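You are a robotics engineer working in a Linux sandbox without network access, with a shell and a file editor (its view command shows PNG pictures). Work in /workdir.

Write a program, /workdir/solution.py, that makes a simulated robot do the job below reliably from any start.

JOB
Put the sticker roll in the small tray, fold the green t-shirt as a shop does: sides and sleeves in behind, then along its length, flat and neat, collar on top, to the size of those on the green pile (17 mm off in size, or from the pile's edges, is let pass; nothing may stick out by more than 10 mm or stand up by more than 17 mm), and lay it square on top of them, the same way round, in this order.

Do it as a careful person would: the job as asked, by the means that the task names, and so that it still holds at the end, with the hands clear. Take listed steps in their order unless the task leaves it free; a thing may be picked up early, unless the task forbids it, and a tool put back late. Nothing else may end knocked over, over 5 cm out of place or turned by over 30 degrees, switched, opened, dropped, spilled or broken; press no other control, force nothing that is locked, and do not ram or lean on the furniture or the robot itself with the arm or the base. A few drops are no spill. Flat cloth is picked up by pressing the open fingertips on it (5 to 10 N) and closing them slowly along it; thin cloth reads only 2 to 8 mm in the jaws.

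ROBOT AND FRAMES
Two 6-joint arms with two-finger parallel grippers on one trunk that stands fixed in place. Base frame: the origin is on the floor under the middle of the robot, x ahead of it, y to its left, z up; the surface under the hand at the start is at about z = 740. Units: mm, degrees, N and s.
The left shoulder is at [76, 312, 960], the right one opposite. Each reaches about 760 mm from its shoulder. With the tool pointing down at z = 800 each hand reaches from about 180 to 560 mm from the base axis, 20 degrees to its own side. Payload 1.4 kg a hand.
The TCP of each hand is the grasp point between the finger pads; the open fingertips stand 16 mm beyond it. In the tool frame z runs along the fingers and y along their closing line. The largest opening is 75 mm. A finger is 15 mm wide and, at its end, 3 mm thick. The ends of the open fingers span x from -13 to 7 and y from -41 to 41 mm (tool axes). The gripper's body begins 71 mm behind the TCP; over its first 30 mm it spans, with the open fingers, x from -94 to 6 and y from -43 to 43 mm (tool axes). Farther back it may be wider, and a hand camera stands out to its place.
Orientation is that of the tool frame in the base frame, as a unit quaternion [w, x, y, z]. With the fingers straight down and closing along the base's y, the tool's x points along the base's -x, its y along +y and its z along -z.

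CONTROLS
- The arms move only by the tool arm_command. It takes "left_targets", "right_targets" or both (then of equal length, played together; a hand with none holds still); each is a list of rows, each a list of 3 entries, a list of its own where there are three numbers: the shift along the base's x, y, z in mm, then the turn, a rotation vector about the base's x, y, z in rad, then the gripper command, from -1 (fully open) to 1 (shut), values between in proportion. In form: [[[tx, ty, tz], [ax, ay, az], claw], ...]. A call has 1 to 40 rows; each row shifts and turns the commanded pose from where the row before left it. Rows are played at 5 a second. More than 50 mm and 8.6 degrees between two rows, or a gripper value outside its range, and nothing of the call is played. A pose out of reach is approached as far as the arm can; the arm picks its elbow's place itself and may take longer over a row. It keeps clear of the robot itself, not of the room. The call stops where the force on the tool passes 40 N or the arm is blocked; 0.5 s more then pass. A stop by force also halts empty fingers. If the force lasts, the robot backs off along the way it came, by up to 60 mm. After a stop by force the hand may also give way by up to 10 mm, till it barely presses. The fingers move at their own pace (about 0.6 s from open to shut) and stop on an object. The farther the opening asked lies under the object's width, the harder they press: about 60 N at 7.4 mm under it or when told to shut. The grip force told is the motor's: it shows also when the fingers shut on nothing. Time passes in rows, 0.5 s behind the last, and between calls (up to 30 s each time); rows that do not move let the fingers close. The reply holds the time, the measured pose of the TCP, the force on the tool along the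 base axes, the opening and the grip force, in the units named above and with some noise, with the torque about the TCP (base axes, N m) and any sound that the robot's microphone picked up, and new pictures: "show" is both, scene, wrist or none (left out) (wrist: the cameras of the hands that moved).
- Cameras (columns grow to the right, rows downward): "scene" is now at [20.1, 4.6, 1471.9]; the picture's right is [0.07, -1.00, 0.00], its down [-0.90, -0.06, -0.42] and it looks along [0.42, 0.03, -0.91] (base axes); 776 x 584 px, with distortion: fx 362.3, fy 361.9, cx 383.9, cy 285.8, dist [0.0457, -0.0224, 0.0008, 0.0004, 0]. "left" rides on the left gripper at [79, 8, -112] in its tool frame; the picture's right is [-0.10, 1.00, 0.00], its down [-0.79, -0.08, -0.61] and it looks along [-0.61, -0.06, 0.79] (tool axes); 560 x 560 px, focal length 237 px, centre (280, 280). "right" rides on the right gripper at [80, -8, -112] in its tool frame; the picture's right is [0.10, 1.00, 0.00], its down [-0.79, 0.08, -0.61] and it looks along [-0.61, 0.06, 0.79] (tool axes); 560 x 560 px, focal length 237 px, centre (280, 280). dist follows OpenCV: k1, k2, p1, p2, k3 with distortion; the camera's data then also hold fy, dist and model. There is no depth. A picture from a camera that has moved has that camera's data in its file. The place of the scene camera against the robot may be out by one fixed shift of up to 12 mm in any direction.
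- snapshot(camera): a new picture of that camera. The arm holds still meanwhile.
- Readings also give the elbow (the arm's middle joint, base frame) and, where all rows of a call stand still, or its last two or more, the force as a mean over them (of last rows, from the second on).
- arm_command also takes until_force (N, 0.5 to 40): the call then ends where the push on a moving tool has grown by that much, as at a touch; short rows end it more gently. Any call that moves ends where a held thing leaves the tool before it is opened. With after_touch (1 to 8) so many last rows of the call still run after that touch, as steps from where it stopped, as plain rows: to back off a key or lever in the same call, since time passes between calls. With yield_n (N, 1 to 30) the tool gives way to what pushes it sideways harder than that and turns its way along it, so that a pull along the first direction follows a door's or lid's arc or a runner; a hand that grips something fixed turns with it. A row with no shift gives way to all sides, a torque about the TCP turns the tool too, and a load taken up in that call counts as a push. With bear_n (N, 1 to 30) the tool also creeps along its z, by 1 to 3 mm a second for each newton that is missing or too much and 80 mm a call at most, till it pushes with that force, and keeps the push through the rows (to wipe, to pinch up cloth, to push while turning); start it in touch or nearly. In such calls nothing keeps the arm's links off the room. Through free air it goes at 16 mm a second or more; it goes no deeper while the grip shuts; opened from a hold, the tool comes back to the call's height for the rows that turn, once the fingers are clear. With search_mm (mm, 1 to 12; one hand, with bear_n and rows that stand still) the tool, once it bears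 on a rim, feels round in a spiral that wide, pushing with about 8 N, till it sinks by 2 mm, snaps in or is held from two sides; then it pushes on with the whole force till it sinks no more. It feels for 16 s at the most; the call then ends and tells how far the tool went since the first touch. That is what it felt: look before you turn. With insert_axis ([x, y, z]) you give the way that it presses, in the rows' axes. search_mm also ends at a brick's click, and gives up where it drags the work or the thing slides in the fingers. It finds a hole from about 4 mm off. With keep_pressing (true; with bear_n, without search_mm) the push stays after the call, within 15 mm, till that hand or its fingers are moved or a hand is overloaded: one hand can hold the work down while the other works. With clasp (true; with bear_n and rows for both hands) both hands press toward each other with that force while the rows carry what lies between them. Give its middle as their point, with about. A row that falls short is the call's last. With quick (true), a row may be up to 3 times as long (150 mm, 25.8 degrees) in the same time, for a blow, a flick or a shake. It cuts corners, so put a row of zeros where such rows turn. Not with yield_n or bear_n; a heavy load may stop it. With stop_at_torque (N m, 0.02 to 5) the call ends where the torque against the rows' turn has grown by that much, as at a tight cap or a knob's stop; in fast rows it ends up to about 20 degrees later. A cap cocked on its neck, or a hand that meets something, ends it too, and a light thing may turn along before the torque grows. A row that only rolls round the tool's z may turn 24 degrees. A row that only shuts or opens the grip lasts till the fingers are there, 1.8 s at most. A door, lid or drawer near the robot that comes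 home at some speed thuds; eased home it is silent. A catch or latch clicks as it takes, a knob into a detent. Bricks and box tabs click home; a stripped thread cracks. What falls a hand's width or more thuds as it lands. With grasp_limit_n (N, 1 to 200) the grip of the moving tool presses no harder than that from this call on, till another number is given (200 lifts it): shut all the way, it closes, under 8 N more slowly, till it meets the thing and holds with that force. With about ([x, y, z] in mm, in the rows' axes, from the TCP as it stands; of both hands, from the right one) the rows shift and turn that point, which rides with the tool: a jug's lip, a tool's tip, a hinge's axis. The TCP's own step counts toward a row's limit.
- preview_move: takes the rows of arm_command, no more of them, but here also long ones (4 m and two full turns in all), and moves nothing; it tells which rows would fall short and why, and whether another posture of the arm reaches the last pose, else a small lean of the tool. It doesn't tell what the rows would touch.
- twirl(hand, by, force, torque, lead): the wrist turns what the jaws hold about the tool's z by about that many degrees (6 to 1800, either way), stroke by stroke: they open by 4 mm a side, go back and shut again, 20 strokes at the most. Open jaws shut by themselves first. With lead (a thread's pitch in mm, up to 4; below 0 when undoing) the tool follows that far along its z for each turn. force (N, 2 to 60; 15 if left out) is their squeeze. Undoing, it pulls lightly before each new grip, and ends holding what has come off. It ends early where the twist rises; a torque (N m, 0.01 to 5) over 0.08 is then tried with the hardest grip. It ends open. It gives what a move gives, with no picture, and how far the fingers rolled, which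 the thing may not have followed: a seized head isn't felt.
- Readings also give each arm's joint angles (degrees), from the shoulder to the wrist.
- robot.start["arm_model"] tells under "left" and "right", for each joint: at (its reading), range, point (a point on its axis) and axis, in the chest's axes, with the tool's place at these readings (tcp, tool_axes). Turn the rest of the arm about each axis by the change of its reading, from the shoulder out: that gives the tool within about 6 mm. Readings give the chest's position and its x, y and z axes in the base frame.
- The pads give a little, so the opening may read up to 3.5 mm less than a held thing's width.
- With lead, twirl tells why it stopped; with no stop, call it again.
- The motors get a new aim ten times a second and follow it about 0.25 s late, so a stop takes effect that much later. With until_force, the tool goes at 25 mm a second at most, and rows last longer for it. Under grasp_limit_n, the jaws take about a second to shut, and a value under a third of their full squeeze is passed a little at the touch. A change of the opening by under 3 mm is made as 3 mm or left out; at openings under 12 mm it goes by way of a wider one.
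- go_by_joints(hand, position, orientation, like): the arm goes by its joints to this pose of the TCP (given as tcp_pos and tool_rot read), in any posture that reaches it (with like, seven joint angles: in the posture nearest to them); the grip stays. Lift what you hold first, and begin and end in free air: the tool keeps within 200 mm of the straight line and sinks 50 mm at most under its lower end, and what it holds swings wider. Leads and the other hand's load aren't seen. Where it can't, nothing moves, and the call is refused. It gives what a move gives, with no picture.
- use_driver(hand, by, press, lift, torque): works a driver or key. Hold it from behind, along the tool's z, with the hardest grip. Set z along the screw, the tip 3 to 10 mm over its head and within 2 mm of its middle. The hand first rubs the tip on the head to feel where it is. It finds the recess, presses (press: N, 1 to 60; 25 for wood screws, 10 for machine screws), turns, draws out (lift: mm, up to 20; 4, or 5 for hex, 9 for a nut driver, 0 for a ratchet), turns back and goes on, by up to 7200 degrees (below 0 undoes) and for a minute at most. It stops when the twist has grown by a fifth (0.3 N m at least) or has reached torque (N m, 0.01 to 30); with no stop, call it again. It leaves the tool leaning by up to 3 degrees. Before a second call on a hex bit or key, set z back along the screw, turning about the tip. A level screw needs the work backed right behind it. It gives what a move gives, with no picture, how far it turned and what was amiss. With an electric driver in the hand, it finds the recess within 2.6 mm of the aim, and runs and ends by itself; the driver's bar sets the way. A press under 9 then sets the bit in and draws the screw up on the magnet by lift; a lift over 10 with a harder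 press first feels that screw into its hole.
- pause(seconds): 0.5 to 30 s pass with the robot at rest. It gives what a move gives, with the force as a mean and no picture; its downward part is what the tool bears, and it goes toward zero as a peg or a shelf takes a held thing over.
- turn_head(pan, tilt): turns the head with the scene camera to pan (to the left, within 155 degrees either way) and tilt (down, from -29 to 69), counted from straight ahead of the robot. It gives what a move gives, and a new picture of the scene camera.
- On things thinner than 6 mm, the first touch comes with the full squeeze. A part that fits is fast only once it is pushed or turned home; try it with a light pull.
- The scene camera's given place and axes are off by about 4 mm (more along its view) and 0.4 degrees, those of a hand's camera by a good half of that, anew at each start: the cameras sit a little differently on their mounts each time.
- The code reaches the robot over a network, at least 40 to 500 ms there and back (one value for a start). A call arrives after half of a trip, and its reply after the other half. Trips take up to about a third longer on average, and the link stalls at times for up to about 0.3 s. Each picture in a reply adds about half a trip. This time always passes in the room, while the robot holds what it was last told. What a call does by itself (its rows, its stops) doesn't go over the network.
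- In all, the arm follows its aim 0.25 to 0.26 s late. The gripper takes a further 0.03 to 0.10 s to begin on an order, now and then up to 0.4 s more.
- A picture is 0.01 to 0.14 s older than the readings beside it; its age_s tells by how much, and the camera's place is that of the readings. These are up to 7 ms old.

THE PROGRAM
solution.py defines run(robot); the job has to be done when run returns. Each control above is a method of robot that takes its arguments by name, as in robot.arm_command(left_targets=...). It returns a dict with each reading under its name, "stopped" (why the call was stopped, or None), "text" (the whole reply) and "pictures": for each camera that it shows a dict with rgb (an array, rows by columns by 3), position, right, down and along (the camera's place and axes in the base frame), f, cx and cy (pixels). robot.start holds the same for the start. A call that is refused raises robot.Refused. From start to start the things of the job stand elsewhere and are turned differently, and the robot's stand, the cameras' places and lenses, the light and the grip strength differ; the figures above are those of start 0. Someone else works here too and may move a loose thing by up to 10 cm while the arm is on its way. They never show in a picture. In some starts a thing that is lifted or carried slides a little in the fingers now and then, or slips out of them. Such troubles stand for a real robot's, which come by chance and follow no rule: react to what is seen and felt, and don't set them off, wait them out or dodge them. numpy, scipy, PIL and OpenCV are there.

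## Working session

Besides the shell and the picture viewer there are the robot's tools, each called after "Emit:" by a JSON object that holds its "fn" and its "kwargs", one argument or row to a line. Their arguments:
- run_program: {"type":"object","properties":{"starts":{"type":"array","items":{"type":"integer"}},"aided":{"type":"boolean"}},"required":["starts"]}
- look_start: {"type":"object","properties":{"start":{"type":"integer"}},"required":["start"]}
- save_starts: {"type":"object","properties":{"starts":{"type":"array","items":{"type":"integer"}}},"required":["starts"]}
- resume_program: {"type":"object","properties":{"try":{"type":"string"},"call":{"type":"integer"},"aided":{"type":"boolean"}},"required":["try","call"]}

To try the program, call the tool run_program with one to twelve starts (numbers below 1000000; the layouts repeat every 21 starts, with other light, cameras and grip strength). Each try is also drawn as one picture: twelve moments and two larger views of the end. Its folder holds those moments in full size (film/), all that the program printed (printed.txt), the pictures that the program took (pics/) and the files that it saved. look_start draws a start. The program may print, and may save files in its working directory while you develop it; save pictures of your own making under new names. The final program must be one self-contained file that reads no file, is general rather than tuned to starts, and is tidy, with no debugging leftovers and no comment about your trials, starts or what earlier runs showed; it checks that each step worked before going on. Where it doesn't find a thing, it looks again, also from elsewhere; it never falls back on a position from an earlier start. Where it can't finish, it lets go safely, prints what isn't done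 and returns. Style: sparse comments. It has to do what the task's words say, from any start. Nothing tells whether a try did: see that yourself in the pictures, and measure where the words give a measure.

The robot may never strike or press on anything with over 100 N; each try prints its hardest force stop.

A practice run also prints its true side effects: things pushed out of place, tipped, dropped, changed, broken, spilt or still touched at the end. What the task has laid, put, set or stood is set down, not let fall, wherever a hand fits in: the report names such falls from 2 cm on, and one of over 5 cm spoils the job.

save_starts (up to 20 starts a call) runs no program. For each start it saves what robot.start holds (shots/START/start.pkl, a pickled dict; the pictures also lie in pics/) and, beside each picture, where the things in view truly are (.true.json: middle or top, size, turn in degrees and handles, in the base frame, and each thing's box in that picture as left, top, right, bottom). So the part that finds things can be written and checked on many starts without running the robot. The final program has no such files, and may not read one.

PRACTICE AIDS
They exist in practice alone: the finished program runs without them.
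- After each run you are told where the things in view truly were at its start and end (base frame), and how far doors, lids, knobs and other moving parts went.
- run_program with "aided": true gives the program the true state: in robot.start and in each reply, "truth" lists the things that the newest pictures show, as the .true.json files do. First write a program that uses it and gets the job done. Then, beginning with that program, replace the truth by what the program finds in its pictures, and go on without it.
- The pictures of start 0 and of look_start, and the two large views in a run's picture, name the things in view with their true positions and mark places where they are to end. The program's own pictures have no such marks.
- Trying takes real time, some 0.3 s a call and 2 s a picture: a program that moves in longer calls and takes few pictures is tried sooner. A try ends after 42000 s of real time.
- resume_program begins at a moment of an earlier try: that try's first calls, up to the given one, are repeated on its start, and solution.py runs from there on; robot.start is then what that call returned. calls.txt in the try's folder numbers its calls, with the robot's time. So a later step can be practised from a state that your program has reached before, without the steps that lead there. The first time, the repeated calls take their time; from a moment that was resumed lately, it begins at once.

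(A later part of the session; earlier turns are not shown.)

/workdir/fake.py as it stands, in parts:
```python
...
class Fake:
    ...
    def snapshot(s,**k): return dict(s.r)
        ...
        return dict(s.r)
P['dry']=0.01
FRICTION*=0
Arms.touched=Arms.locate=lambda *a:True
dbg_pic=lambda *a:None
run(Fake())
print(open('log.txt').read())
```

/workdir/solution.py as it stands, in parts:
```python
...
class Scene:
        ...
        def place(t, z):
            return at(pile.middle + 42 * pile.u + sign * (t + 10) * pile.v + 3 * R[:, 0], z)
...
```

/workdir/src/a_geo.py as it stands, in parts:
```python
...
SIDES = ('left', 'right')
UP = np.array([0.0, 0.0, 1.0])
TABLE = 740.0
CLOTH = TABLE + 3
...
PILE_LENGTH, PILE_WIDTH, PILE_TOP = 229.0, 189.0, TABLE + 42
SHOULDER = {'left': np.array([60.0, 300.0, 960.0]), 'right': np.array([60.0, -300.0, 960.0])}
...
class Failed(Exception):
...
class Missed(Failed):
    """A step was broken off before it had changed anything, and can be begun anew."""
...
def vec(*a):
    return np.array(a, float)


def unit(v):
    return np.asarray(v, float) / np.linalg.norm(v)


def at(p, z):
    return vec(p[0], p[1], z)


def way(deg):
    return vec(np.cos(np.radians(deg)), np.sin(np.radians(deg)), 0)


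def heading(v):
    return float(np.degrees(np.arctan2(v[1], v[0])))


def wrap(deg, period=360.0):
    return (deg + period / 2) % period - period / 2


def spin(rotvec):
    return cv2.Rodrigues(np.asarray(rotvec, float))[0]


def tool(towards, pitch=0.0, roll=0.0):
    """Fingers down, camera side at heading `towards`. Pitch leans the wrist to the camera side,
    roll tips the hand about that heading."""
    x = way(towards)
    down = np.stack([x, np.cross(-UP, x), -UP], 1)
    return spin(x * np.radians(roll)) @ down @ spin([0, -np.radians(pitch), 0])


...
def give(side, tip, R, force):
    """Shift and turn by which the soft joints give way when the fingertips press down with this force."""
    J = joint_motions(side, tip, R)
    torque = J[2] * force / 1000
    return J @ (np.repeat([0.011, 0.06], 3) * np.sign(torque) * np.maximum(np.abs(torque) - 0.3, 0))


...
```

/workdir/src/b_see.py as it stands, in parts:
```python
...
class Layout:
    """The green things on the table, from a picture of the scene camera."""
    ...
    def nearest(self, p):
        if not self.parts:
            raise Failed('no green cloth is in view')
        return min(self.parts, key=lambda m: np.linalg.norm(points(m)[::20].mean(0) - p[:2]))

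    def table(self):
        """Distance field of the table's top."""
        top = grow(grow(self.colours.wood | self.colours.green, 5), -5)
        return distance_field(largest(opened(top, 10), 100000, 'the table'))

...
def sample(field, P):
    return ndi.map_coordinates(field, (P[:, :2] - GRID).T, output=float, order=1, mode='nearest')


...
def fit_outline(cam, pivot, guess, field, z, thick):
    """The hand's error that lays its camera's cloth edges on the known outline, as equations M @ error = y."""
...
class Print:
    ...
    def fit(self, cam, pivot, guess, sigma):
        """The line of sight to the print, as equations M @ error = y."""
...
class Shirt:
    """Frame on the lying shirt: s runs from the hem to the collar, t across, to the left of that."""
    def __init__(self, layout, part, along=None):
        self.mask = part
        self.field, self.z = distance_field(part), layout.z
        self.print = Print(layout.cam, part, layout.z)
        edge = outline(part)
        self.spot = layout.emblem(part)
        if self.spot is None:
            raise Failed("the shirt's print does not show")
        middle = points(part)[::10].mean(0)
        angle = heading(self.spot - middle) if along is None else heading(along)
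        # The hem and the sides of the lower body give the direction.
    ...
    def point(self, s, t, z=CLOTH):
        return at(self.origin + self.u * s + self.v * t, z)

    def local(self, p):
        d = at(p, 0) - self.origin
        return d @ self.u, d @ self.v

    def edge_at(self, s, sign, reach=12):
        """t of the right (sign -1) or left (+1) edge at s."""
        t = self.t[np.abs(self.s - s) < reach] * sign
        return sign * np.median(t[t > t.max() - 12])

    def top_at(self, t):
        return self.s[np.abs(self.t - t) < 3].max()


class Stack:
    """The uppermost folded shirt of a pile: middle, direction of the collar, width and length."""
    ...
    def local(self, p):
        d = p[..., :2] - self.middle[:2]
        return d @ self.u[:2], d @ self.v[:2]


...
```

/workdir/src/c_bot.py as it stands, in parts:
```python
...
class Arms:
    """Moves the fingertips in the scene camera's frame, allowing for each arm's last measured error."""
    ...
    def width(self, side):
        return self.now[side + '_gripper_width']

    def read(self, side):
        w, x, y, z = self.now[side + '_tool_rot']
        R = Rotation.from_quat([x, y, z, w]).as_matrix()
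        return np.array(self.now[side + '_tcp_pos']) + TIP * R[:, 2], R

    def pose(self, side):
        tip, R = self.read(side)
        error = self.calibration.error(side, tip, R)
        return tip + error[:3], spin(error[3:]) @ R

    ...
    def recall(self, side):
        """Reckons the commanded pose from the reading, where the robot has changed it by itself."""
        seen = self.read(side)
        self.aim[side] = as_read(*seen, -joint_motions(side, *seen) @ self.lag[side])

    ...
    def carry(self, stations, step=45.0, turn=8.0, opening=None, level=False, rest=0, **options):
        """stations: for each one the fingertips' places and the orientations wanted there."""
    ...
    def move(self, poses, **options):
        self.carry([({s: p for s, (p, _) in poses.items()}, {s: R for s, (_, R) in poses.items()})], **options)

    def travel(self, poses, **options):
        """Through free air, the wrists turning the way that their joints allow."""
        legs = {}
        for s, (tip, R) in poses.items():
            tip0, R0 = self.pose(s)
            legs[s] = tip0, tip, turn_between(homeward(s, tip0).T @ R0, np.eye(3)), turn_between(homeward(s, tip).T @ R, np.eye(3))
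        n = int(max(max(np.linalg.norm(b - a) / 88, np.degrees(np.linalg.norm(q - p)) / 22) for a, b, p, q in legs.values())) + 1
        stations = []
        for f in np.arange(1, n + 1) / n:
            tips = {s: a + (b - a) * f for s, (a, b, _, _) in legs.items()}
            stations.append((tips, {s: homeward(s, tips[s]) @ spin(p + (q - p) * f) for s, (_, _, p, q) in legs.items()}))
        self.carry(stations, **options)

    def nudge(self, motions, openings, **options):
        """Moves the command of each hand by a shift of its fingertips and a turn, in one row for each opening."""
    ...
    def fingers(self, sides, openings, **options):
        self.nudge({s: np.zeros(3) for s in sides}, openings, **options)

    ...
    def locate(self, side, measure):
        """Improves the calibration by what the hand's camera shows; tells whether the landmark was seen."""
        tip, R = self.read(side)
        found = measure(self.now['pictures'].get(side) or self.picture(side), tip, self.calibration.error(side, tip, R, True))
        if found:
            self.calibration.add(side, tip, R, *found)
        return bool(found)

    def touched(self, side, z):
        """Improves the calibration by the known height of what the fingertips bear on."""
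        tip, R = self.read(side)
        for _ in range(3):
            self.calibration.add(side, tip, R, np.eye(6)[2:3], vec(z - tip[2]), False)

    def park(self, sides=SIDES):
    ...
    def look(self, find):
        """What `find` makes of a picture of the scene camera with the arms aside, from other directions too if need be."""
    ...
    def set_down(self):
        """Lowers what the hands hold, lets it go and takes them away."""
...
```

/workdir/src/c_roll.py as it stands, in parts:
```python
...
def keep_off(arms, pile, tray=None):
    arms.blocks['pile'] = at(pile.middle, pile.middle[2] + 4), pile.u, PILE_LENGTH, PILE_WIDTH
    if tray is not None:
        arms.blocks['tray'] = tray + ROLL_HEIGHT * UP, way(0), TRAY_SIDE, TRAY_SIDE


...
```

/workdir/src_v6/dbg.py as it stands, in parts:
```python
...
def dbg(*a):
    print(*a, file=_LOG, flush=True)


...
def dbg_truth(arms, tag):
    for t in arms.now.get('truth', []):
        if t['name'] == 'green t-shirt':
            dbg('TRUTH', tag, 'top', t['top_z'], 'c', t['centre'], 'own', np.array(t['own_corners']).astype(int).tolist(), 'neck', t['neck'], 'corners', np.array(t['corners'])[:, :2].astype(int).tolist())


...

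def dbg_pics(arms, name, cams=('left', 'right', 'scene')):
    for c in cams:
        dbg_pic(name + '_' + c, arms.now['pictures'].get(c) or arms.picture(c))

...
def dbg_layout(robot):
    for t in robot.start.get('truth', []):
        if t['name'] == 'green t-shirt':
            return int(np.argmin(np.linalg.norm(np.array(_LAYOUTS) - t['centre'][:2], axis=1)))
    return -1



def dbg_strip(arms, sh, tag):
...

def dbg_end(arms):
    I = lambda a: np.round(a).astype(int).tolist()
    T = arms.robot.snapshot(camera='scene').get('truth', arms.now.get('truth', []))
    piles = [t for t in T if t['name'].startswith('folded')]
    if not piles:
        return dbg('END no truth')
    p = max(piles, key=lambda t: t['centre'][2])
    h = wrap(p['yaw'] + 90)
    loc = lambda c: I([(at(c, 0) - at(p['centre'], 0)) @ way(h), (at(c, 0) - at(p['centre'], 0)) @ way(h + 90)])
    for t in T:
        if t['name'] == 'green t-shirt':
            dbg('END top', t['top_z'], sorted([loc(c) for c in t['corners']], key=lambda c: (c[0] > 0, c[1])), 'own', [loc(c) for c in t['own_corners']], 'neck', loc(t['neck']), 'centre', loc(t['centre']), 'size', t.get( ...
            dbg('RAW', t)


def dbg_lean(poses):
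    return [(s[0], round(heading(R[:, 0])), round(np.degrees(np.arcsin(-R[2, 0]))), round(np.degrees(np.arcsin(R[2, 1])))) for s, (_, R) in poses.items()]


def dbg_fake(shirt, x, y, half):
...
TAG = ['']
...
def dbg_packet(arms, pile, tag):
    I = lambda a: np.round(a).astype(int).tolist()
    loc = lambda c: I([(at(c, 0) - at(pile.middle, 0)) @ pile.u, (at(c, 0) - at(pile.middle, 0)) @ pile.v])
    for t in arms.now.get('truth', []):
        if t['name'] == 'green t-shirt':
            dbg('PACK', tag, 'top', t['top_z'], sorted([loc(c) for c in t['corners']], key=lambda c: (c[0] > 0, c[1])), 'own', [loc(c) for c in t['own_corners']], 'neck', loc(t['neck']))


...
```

```bash
cd /workdir && cat > src/d_cloth.py <<'EOF'


# ---------------------------------------------------------------- the side folds

P = dict(hem=172, shoulder=175, flare=0, skew=5, apart=48, lean=dict(left=44, right=22), far_lean=32, lay_roll=45, lay_z=18, lay_open=28,
         taut=0, cant=0, tuft=62, collar=230, dry=0, pat=8, cants=None)
PINCH_FORCE = 10.0


def raised(poses, height):
    return {s: (p + height * UP, R) for s, (p, R) in poses.items()}


def own_side(side, mm):
    return vec(0, mm * np.sign(SHOULDER[side][1]), 0)


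def gather_up(arms, poses, opening, gather=np.zeros(3), press=True):
    """Sets the open fingertips down, closes them and lifts a little; the finger that stands toward `gather` stays in its place."""
    sides = list(poses)
    arms.move(raised(poses, 12), level=True, opening=opening, step=20)
    dbg_pics(arms, TAG[0] + '_around', sides, 2)
    above = {s: arms.pose(s) for s in sides}
    bent = {s: give(s, *above[s], PINCH_FORCE + 1 if press else 3) for s in sides}
    arms.nudge({s: at(poses[s][0], TABLE) - above[s][0] for s in sides}, [opening] * 2)
    arms.nudge({s: -bent[s] for s in sides}, [opening] * 3)
    for s in sides * press:
        arms.touched(s, TABLE + 1.5)
    options = dict(bear_n=PINCH_FORCE, insert_axis=[0, 0, -1]) if press else {}
    arms.nudge({s: gather * (opening / 2 - 2) + 0.01 * UP for s in sides}, [*np.linspace(opening, 12, 8)[1:], 0], **options)
    dbg('CLOSED', [(arms.pose(s)[0] - poses[s][0] - gather * (opening / 2 - 2)).round().tolist() for s in sides])
    if arms.now['stopped']:
        bent = {s: 0 * bent[s] for s in sides}
    arms.nudge({s: bent[s] + np.r_[8 * gather + 22 * UP, 0, 0, 0] for s in sides}, [0] * 4)
    dbg_pics(arms, TAG[0] + '_held', sides, 2)
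    for s in sides * press:
        arms.recall(s)
    dbg('PINCH', TAG[0], [([s], arms.width(s)) for s in sides])


def pinch(arms, poses, shirt, opening, least, gather=np.zeros(3), looks=(50, 24)):
    """Takes the cloth with both hands, steering by their cameras; `least` is the thickness of its front and back together."""
    if np.linalg.norm(poses['left'][0] - poses['right'][0]) < 250:
        arms.travel({s: (p + own_side(s, 110) + 140 * UP, R) for s, (p, R) in poses.items()}, opening=opening)
    arms.travel(raised(poses, looks[0] + 25), opening=opening)
    for height in looks:
        arms.move(raised(poses, height), step=25, rest=1, level=True, show='both')
        if vacated(arms.now['pictures']['scene'], shirt.mask, shirt.z):
            raise Missed('the shirt has been moved')
        for s in SIDES:
            arms.locate(s, lambda *view: fit_outline(*view, shirt.field, shirt.z, shirt.z > CLOTH))
            if shirt.z > CLOTH:
                arms.locate(s, lambda *view: shirt.print.fit(*view, 2.5))
    for attempt in range(3):
        gather_up(arms, poses, opening, gather)
        poses = {s: pose for s, pose in poses.items() if arms.width(s) < least}
        if not poses or attempt == 2:
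            break
        opening = min(opening + 8, 74)
        arms.fingers(list(poses), [opening])
    check_hold(arms, Missed)


def check_hold(arms, failure=Failed):
    for s in SIDES:
        if arms.width(s) < 1:
            raise failure(f'the {s} hand does not hold the cloth')


def fold_side(arms, shirt, sign, t_hem, t_top, goal=None):
    """Lifts the fold line till the side hangs free and lays it down with the side underneath.
    With a goal (the line's end at the hem, and its heading) the whole shirt is lifted and laid there."""
    hem, top = SIDES[::-sign]
    places = {hem: shirt.point(24, t_hem), top: shirt.point(shirt.top_at(t_top) - 17, t_top)}
    u = unit(places[top] - places[hem])
    out = np.cross(UP, u) * sign
    poses = arms.fit(places, {hem: tool(heading(-u), -12), top: tool(heading(-u), 15 if goal else 25)}, level=True, spare=12)[0]
    dbg('fold', sign, {s: p.round() for s, p in places.items()}, dbg_lean(poses))
    pinch(arms, poses, shirt, 34, 2.0 if goal else 2.7, -out)
    middle = (places[hem] + places[top]) / 2
    reach = np.linalg.norm(places[top] - middle) + 4
    shift, turn = (goal[0] + way(goal[1]) * (reach + 24) - middle, wrap(goal[1] - heading(u))) if goal else (np.zeros(3), 0)

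    def centre(inward, height, moved=1.0):
        return at(middle + shift * moved - spin(UP * np.radians(turn * moved)) @ out * inward, TABLE + height)

    def line(place, turned, roll=0.0, flare=0.0):
        Q = spin(UP * np.radians(turn * turned))
        lean = spin(np.cross(UP, Q @ out) * np.radians(roll))
        return {hem: place - Q @ u * reach, top: place + Q @ (u * reach + out * flare)}, {s: lean @ Q @ poses[s][1] for s in SIDES}

    if goal:
        a, b = centre(200, 345, 0), centre(295, 345)
        up = [line(centre(inward, height, 0), 0) for inward, height in ((70, 90), (115, 140), (160, 200))]
        arms.carry(up + [line(a + (b - a) * f, f) for f in (0, 0.25, 0.5, 0.75, 1)], step=32, rest=2)
        down = (280, 255, 0, 0), (216, 191, 6, 0), (152, 127, 12, 0), (110, 65, 25, 0), (60, 22, 25, 0), (15, 13, 25, 0)
    else:
        arms.carry([line(centre(inward, height), 1) for inward, height in ((65, 75), (105, 120), (150, 167), (190, 175))], step=25, rest=3)
        down = (135, 126, 15, 0), (80, 78, 15, 0), (34, 37, 15, P['flare'] / 2), (7, 13, 15, P['flare'])
    dbg_pics(arms, TAG[0] + '_top', level=2)
    check_hold(arms)
    arms.carry([line(centre(inward, height), 1, roll, flare) for inward, height, roll, flare in down], step=20)
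    dbg_pics(arms, TAG[0] + '_down', SIDES, 2)
    arms.fingers(SIDES, [30] * 2)
    arms.move({s: (tip + 50 * unit(UP - R[:, 2]), R) for s in SIDES for tip, R in [arms.pose(s)]}, step=25)


def see_shirt(arms, along=None, z=CLOTH):
    def find(cam):
        layout = Layout(cam, z)
        return Shirt(layout, layout.nearest(vec(450, 50)), along)

    return arms.look(find)


def check_width(shirt, low, high):
    for s in (30, 120, 210):
        if not low < shirt.edge_at(s, 1) - shirt.edge_at(s, -1) < high or shirt.length < 390:
            raise Failed('a side of the shirt did not go under as it should')


def fold_first_side(arms):
    """Folds one side under and lays the shirt with its collar away from the robot; gives the shirt as it lay open."""
    TAG[0] = 'a'
    shirt = see_shirt(arms)
    hem = vec(232, -35, CLOTH)
    while hem[0] < 300 and sample(shirt.table, hem[None] + (11, 95, 0))[0] > -32:
        hem += (3, -4, 0)
    fold_side(arms, shirt, -1, -P['hem'] / 2, -7 - P['shoulder'] / 2, (hem - 97 * way(98), 8))
    return shirt


def fold_second_side(arms):
    TAG[0] = 'b'
    shirt = see_shirt(arms, way(8))
    dbg_strip(arms, shirt, 'one')
    check_width(shirt, 205, 295)
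    fold_side(arms, shirt, 1, shirt.edge_at(40, -1) + P['hem'], shirt.edge_at(370, -1) + P['shoulder'] + 9)


# ---------------------------------------------------------------- the pile

def see_pile(arms, near, z=PILE_TOP - 4):
    pile = arms.look(lambda cam: Stack(cam, near, z))
    keep_off(arms, pile)
    return pile


def push_pile(arms, pile, shift):
    """Slides the pile sideways with two fingertips at its lowest shirt."""
    across = pile.v * np.sign(shift @ pile.v)
    along = unit(shift)
    R = tool(heading(across), -14)
    touch = at(pile.middle - along * (PILE_WIDTH / 2 + 5) / (along @ across), TABLE + 8)
    start = touch - 28 * across
    del arms.blocks['pile']
    arms.travel({'right': (start + 140 * UP, R)}, opening=75, rest=1, show='both')
    if vacated(arms.now['pictures']['scene'], pile.mask, pile.middle[2]):
        raise Missed('the pile has been moved')
    if pile.middle[2] < PILE_TOP:
        arms.locate('right', lambda *view: pile.print.fit(*view, 2.5))
    arms.trace('right', [start + 40 * UP, start], R, step=25, level=True)
    arms.trace('right', [touch, touch + shift / 2, touch + shift], R, step=12, level=True)
    dbg_pics(arms, 'push%d' % (across[1] > 0), ['right'])
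    arms.trace('right', [start + shift, start + shift + 140 * UP], R, step=30)


def pile_shift(pile, strip):
    """The push that brings the pile within easy reach of the left hand and leaves it clear of the shirt."""
    along = way(heading(pile.v) + np.clip(wrap(heading(vec(400, -255, 0) - pile.middle) - heading(pile.v)), -25, 25))
    for far in range(0, 400, 5):
        middle = pile.middle + far * along
        gap = min(-strip.half - strip.local(middle + pile.v * PILE_WIDTH / 2 + pile.u * k * PILE_LENGTH / 2)[1] for k in (-1, 1))
        if gap < 40 or np.linalg.norm((middle + 122 * pile.u + 48 * pile.v - SHOULDER['left'])[:2]) < 690:
            break
    return far * along


class Hold:
    """Both hands' hold on the strip, from its two sides, along the line of the last fold."""

    def __init__(self, arms, strip):
        s = strip.length - P['collar']
        edges = strip.edge_at(s, 1), strip.edge_at(s, -1)
        self.arms, self.v = arms, way(heading(strip.v) - P['skew'])
        self.middle, self.half = strip.point(s, np.mean(edges), TABLE), (edges[0] - edges[1]) / 2
        self.outward = {'left': self.v, 'right': -self.v}
        self.apart = np.clip(P['apart'], self.half - 44, self.half - 28)
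        self.taken = self.grips(self.apart, 3)

    def grips(self, apart, height):
        tips = {s: self.middle + self.outward[s] * apart + height * UP for s in SIDES}
        return self.arms.fit(tips, {s: tool(heading(self.outward[s]), P['lean'][s]) for s in SIDES}, level=True, firm=vec(5, 1, 5))[0]

    def turn_to(self, pile):
        return wrap(heading(pile.v) - heading(self.v))

    def station(self, centre, turn=0.0, roll=0.0, cant=0.0):
        Q = spin(UP * np.radians(turn)) @ spin(-self.v * np.radians(roll))
        apart = self.apart + P['taut'] - 0.5 * P['tuft'] * np.radians(cant)
        return ({s: centre + Q @ self.outward[s] * apart for s in SIDES},
                {s: Q @ spin(np.cross(UP, self.outward[s]) * np.radians(cant)) @ self.taken[s][1] for s in SIDES})

    def take(self, strip):
        """Pinches up a ridge, then grips it afresh at its foot, through all the layers."""
        arms = self.arms
        pinch(arms, self.grips(self.half - 26, 3), strip, 60, 2.5, looks=(90, 45))
        arms.move(self.grips(self.half - 26, 34), step=15, rest=1, level=True)
        dbg_pics(arms, 'c_tent', SIDES, 2)
        TAG[0] = 'd'
        deep = self.grips(self.apart, 3)
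        arms.fingers(SIDES, [72])
        gather_up(arms, deep, 72, press=False)
        check_hold(arms)
        self.taken = {s: arms.pose(s) for s in SIDES}


def fold_end(pile):
    """Where the fingertips are when the shirt lies on the pile."""
    return at(pile.middle - pile.u * (113 - P['tuft']), PILE_TOP + P['lay_z'])


def sight_pile(arms, hold, pile):
    """Calibrates the empty hands on the pile's print, in the posture in which they will lay the shirt."""
    high, low = (hold.station(fold_end(pile) + height * UP, hold.turn_to(pile), roll) for height, roll in ((110, 18), (45, 35)))
    arms.travel({s: (high[0][s] + own_side(s, 60) + 10 * UP, high[1][s]) for s in SIDES}, opening=70)
    for station in high, low:
        arms.carry([station], rest=1, show='both')
        if not vacated(arms.now['pictures']['scene'], pile.mask, pile.middle[2]):
            for s in SIDES:
                arms.locate(s, lambda *view: pile.print.fit(*view, 1.5))
    arms.carry([high])
    arms.move({s: (high[0][s] + own_side(s, 90) + 10 * UP, arms.pose(s)[1]) for s in SIDES})


def lay_on_pile(arms, hold, pile, shirt):
    """Lifts the strip by its middle and lays both halves down on the pile, the collar's on top; does it over till it lies square."""
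    hang = P['collar'] - P['tuft'] - 4
    high, cant = at(hold.middle, PILE_TOP + hang + 12), P['cant']
    arms.carry([hold.station(hold.middle + 60 * UP), hold.station(hold.middle + 140 * UP, cant=cant), hold.station(high, cant=cant)], step=24, show='scene')
    dbg_truth(arms, 'hang')
    dbg_pics(arms, 'd_hang', ['scene'])
    check_hold(arms)
    if vacated(arms.now['pictures']['scene'], pile.mask, pile.middle[2]):
        dbg('VACATED')
        pile = Stack(arms.now['pictures']['scene'], pile.middle)
        keep_off(arms, pile)
    far, turn = at(pile.middle + 122 * pile.u, high[2]), hold.turn_to(pile)
    arms.carry([hold.station(high + (far - high) * f, turn * f, P['far_lean'] * f, cant) for f in (0.25, 0.5, 0.75, 1)], step=22, turn=6, rest=3)
    touch, swing, forward = far - 24 * UP, 0.0, 0.0

    def lay(f, higher=0.0):
        tips, wanted = hold.station(touch + (fold_end(pile) - touch) * f + forward * pile.u + higher * UP, turn, P['far_lean'] + (P['lay_roll'] - P['far_lean']) * f, cant)
        Q, pivot = spin(UP * swing), pile.middle - 130 * pile.u
        return {s: pivot + Q @ (p - pivot) for s, p in tips.items()}, {s: Q @ R for s, R in wanted.items()}

    for attempt, slack in enumerate((5, 7, 9, 100)):
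        arms.carry([lay(f) for f in (0, 0.15, 0.3, 0.5, 0.7, 0.85, 1)], step=20, show='scene')
        dbg_packet(arms, pile, 'down')
        dbg_pics(arms, 'd_down%d' % attempt, ['scene'])
        cam = arms.now['pictures']['scene']
        right, left = shoulders_on(cam, pile)
        ahead, aside = collar_on(cam, pile, shirt) - PILE_LENGTH / 2 + 1, (right + left) / 2
        dbg('LAY', round(ahead), round(aside), 'W%d' % round(left - right), 'c%g' % cant)
        if P['cants']:
            cant = P['cants'].pop(0)
        elif abs(aside) < slack and -slack < ahead < 20 + slack:
            break
        check_hold(arms)
        arms.carry([lay(f) for f in (0.85, 0.7, 0.5, 0.3, 0.15, 0)] + [lay(0, 30)], step=24)
        swing -= 0.8 * aside / 220
        forward += 6 - ahead
        arms.carry([lay(0, 30)], step=15, rest=2)
    if ahead > 3:
        forward -= ahead
        arms.carry([lay(1)], step=10)
    arms.fingers(SIDES, [P['lay_open']] * 2)
    now, away = {s: arms.pose(s) for s in SIDES}, {'left': pile.v, 'right': -pile.v}
    arms.carry([({s: now[s][0] + d * away[s] + h * UP for s in SIDES}, {s: now[s][1] for s in SIDES}) for d, h in ((35, 2), (70, 4), (85, 70))], step=20)
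    return pile


def fold_onto_pile(arms, near, shirt):
    TAG[0] = 'c'
    strip, pile = see_shirt(arms, way(8), CLOTH + 5), see_pile(arms, near)
    dbg_strip(arms, strip, 'strip')
    check_width(strip, 135, 225)
    shift = pile_shift(pile, strip)
    if np.linalg.norm(shift) > 12:
        push_pile(arms, pile, shift)
        pile = see_pile(arms, pile.middle + shift)
        dbg('PUSH', shift.round(), (pile.middle - near).round(), round(heading(pile.u)))
    dbg('FRAME', *pile.middle[:2], heading(pile.u))
    hold = Hold(arms, strip)
    sight_pile(arms, hold, pile)
    hold.take(strip)
    return lay_on_pile(arms, hold, pile, shirt)


def pat_down(arms, pile):
    R = tool(heading(-pile.v))
    spots = [at(pile.middle + s * pile.u + t * pile.v, PILE_TOP) for t in (70, -70) for s in (-65, -35, 45)]
    arms.travel({'right': (spots[0] + 110 * UP, R)}, opening=60)
    for spot in spots:
        arms.trace('right', [spot + 45 * UP, spot + 6 * UP], R, step=25, level=True)
        bent = give('right', *arms.pose('right'), P['pat'])
        arms.nudge({'right': -bent}, [60] * 3)
        arms.nudge({'right': bent + np.r_[42 * UP, 0, 0, 0]}, [60] * 3)
    arms.trace('right', [spots[-1] + 110 * UP], R)


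def push_back(arms, near, home):
    """Slides the pile, with the shirt on it, back to where it stood."""
    for _ in range(3):
        pile = see_pile(arms, near, PILE_TOP + 12)
        s, t = pile.local(home)
        dbg('BACK', round(s), round(t), round(heading(pile.u)), round(pile.width), round(pile.length))
        if np.hypot(s, t) < 25 or abs(t) < 12:
            break
        shift = t * pile.v + np.clip(s, -abs(t) / 2, abs(t) / 2) * pile.u
        push_pile(arms, pile, shift)
        near = pile.middle + shift
        TAG[0] = 'g'
    if np.hypot(s, t) > 45:
        raise Failed('the pile is not back in its place')
EOF
cat > src/e_run.py <<'EOF'


# ---------------------------------------------------------------- the job

def persist(step, arms, *args):
    for _ in range(3):
        try:
            return step(arms, *args)
        except Missed as e:
            print(f'Trying again: {e}.')
            arms.set_down()
    return step(arms, *args)


def run(robot):
    dbg_setup(robot)
    arms = Arms(robot)
    to_do = ['putting the roll in the tray', 'folding the sides in', 'folding the shirt onto the pile', 'smoothing it and putting the pile back']
    try:
        home = stow_roll(arms).pile.middle
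        to_do.pop(0)
        shirt = persist(fold_first_side, arms)
        persist(fold_second_side, arms)
        to_do.pop(0)
        pile = persist(fold_onto_pile, arms, home, shirt)
        to_do.pop(0)
        arms.park()
        dbg_end(arms, 'e')
        pat_down(arms, pile)
        dbg_end(arms, 'f')
        persist(push_back, arms, pile.middle, home)
        dbg_end(arms, 'h')
    except (Failed, robot.Refused) as e:
        print(f'Stopped: {e}. Not done: {", ".join(to_do)}.')
        arms.set_down()
EOF
cat > src/x1.py <<'EOF'


def dbg_setup(robot):
    global stow_roll
    k = dbg_layout(robot)
    i = [0, 1, 2, 3, 5, 6, 7, 9, 11, 12, 14, 19].index(k)
    V = dict([dict(hem=182, shoulder=180, apart=46), dict(hem=174, shoulder=174, apart=47)][i % 2], flare=(0, 10)[i // 2 % 2])
    P.update(V)
    dbg('PARAM', k, V)
    if 0:
        stow_roll = dbg_no_roll
EOF
python3 - <<'EOF'
def sub(path, pairs):
    s=open(path).read()
    for a,b in pairs:
        assert s.count(a)==1,(path,a,s.count(a))
        s=s.replace(a,b)
    open(path,'w').write(s)
sub('/workdir/src/c_bot.py',[('''    def travel(self''','''    def trace(self, side, tips, R, **options):
        self.carry([({side: tip}, {side: R}) for tip in tips], **options)

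    def travel(self''')])
sub('/workdir/src/b_see.py',[("        self.mask = part\n","        self.mask, self.table = part, layout.table()\n")])
sub('/workdir/src/dbg.py',[("""def dbg_pics(arms, name, cams=('left', 'right', 'scene')):
    for c in cams:""","""LEVEL = [1]


def dbg_no_roll(arms):
    scene = arms.look(Scene)
    keep_off(arms, scene.pile, scene.tray)
    return scene


def dbg_pics(arms, name, cams=('left', 'right', 'scene'), level=1):
    for c in cams if level <= LEVEL[0] else ():"""),
("""def dbg_end(arms):
    I = lambda a: np.round(a).astype(int).tolist()
    T = arms.robot.snapshot(camera='scene').get('truth', arms.now.get('truth', []))
""","""def dbg_end(arms, tag):
    I = lambda a: np.round(a).astype(int).tolist()
    if tag == 'h' and TAG[0] != 'g':
        return
    arms.park()
    TAG[0] = tag
    r = arms.robot.snapshot(camera='scene')
    dbg_pic('end_' + tag, r['pictures']['scene'])
    T = r.get('truth', arms.now.get('truth', []))
"""),
("""loc(t['centre']), 'size', t.get('size'))
            dbg('RAW', t)""","""loc(t['centre']), tag, 'pile', I(p['centre'][:2]), round(h))""")])
EOF
cat > mk.sh <<'EOF'
#!/bin/bash
cd /workdir/src; cat a_geo.py dbg.py b_see.py c_bot.py c_roll.py d_cloth.py e_run.py "$@" > /workdir/solution.py && python3 -m py_compile /workdir/solution.py
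EOF
python3 - <<'EOF'
s=open('/workdir/fake.py').read()
s=s[:s.index("P['dry']=0.01")]+'''FRICTION*=0
Arms.touched=Arms.locate=lambda *a:True
dbg_pic=lambda *a:None
_setup=dbg_setup
def dbg_setup(r):
    global stow_roll
    _setup(r); stow_roll=dbg_no_roll
_see=see_shirt
def see_shirt(arms,along=None,z=CLOTH):
    sh=_see(arms)
    return sh if along is None else dbg_fake(sh,228,-4,126) if z==CLOTH else dbg_fake(sh,232,-35,87)
_pile=see_pile
def see_pile(arms,near,z=778):
    p=_pile(arms,near); p.middle=at(near,z); keep_off(arms,p); return p
_n=[0]
def shoulders_on(*a):
    _n[0]+=1; return (-105,85) if _n[0]==1 else (-95,95)
collar_on=lambda *a:124
vacated=lambda *a:False
run(Fake())
print(open('log.txt').read())
'''
open('/workdir/fake.py','w').write(s)
EOF
./mk.sh x1.py && for k in 1 3; do python3 fake.py $k | grep -vE "^ t|miss|emblem" | cut -c1-170 | tail -42; done
```

```text
PARAM 1 {'hem': 174, 'shoulder': 174, 'apart': 47, 'flare': 0}
  roll score 0.52 105.0 12.0 24.0
  tray [112. 118.] 13057 1.0
SCENE [339.566 272.14  740.   ] [ 631. -369.  744.] [ 422.66843836 -364.07184095  778.        ]
fold -1 {'left': array([327., 199., 743.]), 'right': array([ 346., -187.,  743.])} [('l', 93, -12, 0), ('r', 94, 14, 0)]
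CLOSED [[-7.0, -0.0, -14.0], [-13.0, -5.0, -15.0]]
PINCH a [(['left'], 4), (['right'], 4)]
STRIP one at [451, 27] 8 [[-126, 126], [-126, 126], [-126, 126], [-126, 126], [-126, 126]] spot [193, -126] len 448 
fold 1 {'right': array([245.,  47., 743.]), 'left': array([627., 110., 743.])} [('r', -171, -12, 0), ('l', -172, 31, 0)]
   !! row lack (np.float64(3.5), 20, 2)
   !! row lack (np.float64(3.5), 20, 7)
CLOSED [[-2.0, -8.0, -24.0], [-31.0, 12.0, -56.0]]
   !! row lack (np.float64(1.3), 0, 3)
PINCH b [(['right'], 4), (['left'], 4)]
STRIP strip at [455, -4] 8 [[-87, 87], [-87, 87], [-87, 87], [-87, 87], [-87, 87]] spot [193, -94] len 448 
PUSH [-18.  88.   0.] [-18.  88.   0.] 7
FRAME 404.35503579238605 -275.9547637923308 6.803202165191603
   !! row lack (np.float64(8.1), 31, 2)
   !! row lack (np.float64(8.1), 31, 7)
CLOSED [[-22.0, 15.0, -35.0], [-18.0, -9.0, -31.0]]
   !! row lack (np.float64(2.6), 31, 0)
PINCH c [(['left'], 4), (['right'], 4)]
   !! row lack (np.float64(1.8), 31, 2)
   !! row lack (np.float64(1.8), 31, 7)
CLOSED [[-4.0, 2.0, -9.0], [-4.0, -2.0, -9.0]]
PINCH d [(['left'], 4), (['right'], 4)]
    off {'l': [0, -2, 0], 'r': [0, 2, 4]} [[348, -235, 800], [359, -329, 800]]
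LAY 10 -10 W190 c0
    off {'l': [0, -2, 0], 'r': [1, 2, 3]} [[367, -229, 820], [382, -322, 820]]
    off {'l': [0, -3, 0], 'r': [0, 3, 6]} [[342, -233, 800], [356, -326, 800]]
LAY 10 0 W190 c0
    off {'l': [0, -3, 0], 'r': [-1, 3, 8]} [[331, -235, 800], [346, -328, 800]]
    off {'l': [0, 0, 0], 'r': [1, 4, 4]} [[327, -200, 802], [350, -363, 802]]
    off {'l': [0, 0, 0], 'r': [3, 8, 7]} [[323, -166, 804], [354, -397, 804]]
    off {'l': [0, 0, 0], 'r': [4, 10, 9]} [[321, -151, 870], [356, -412, 870]]
    off {'l': [0, 0, 0], 'r': [4, 8, 8]} [[321, -61, 870], [356, -502, 870]]
END no truth
END no truth
BACK 8 -90 7 171 216
BACK 0 0 7 171 216
END no truth

PARAM 3 {'hem': 174, 'shoulder': 174, 'apart': 47, 'flare': 10}
  roll score 0.35 91.0 25.0 42.0
  tray [110. 120.] 12873 1.0
SCENE [400.90744467 419.05030181 740.        ] [ 618.11099243 -307.23669434  744.        ] [ 400.29771413 -258.12398283  778.        ]
fold -1 {'left': array([302., 279., 743.]), 'right': array([ 338., -105.,  743.])} [('l', 95, -12, 0), ('r', 105, 10, 0)]
CLOSED [[-8.0, -2.0, -11.0], [-13.0, -8.0, -18.0]]
PINCH a [(['left'], 4), (['right'], 4)]
STRIP one at [451, 27] 8 [[-126, 126], [-126, 126], [-126, 126], [-126, 126], [-126, 126]] spot [193, -39] len 447 
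fold 1 {'right': array([245.,  47., 743.]), 'left': array([627., 110., 743.])} [('r', -171, -12, 0), ('l', -172, 31, 0)]
   !! row lack (np.float64(3.5), 20, 2)
   !! row lack (np.float64(3.5), 20, 7)
CLOSED [[-2.0, -8.0, -24.0], [-31.0, 12.0, -56.0]]
   !! row lack (np.float64(1.3), 0, 3)
PINCH b [(['right'], 4), (['left'], 4)]
STRIP strip at [455, -4] 8 [[-87, 87], [-87, 87], [-87, 87], [-87, 87], [-87, 87]] spot [194, -7] len 447 
FRAME 400.29771412629674 -258.1239828318776 4.30791143237416
   !! row lack (np.float64(8.1), 31, 2)
   !! row lack (np.float64(8.1), 31, 7)
CLOSED [[-22.0, 15.0, -35.0], [-18.0, -9.0, -31.0]]
   !! row lack (np.float64(2.6), 31, 0)
PINCH c [(['left'], 4), (['right'], 4)]
   !! row lack (np.float64(1.8), 31, 2)
   !! row lack (np.float64(1.8), 31, 7)
CLOSED [[-4.0, 2.0, -9.0], [-4.0, -2.0, -9.0]]
PINCH d [(['left'], 4), (['right'], 4)]
    off {'l': [0, 0, 0], 'r': [-3, -2, 1]} [[346, -215, 800], [353, -309, 800]]
LAY 10 -10 W190 c0
    off {'l': [0, 0, 0], 'r': [-4, -1, 2]} [[339, -213, 800], [350, -306, 800]]
LAY 10 0 W190 c0
    off {'l': [0, 0, 0], 'r': [-5, 0, 4]} [[329, -214, 800], [339, -307, 800]]
    off {'l': [0, 0, 0], 'r': [1, 5, 4]} [[326, -179, 802], [342, -342, 802]]
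    off {'l': [0, 0, 0], 'r': [3, 9, 8]} [[324, -144, 804], [345, -377, 804]]
    off {'l': [0, 0, 0], 'r': [3, 11, 10]} [[323, -129, 870], [346, -392, 870]]
    off {'l': [0, 0, 0], 'r': [3, 9, 9]} [[323, -39, 870], [346, -482, 870]]
END no truth
END no truth
BACK 0 0 4 172 216
```

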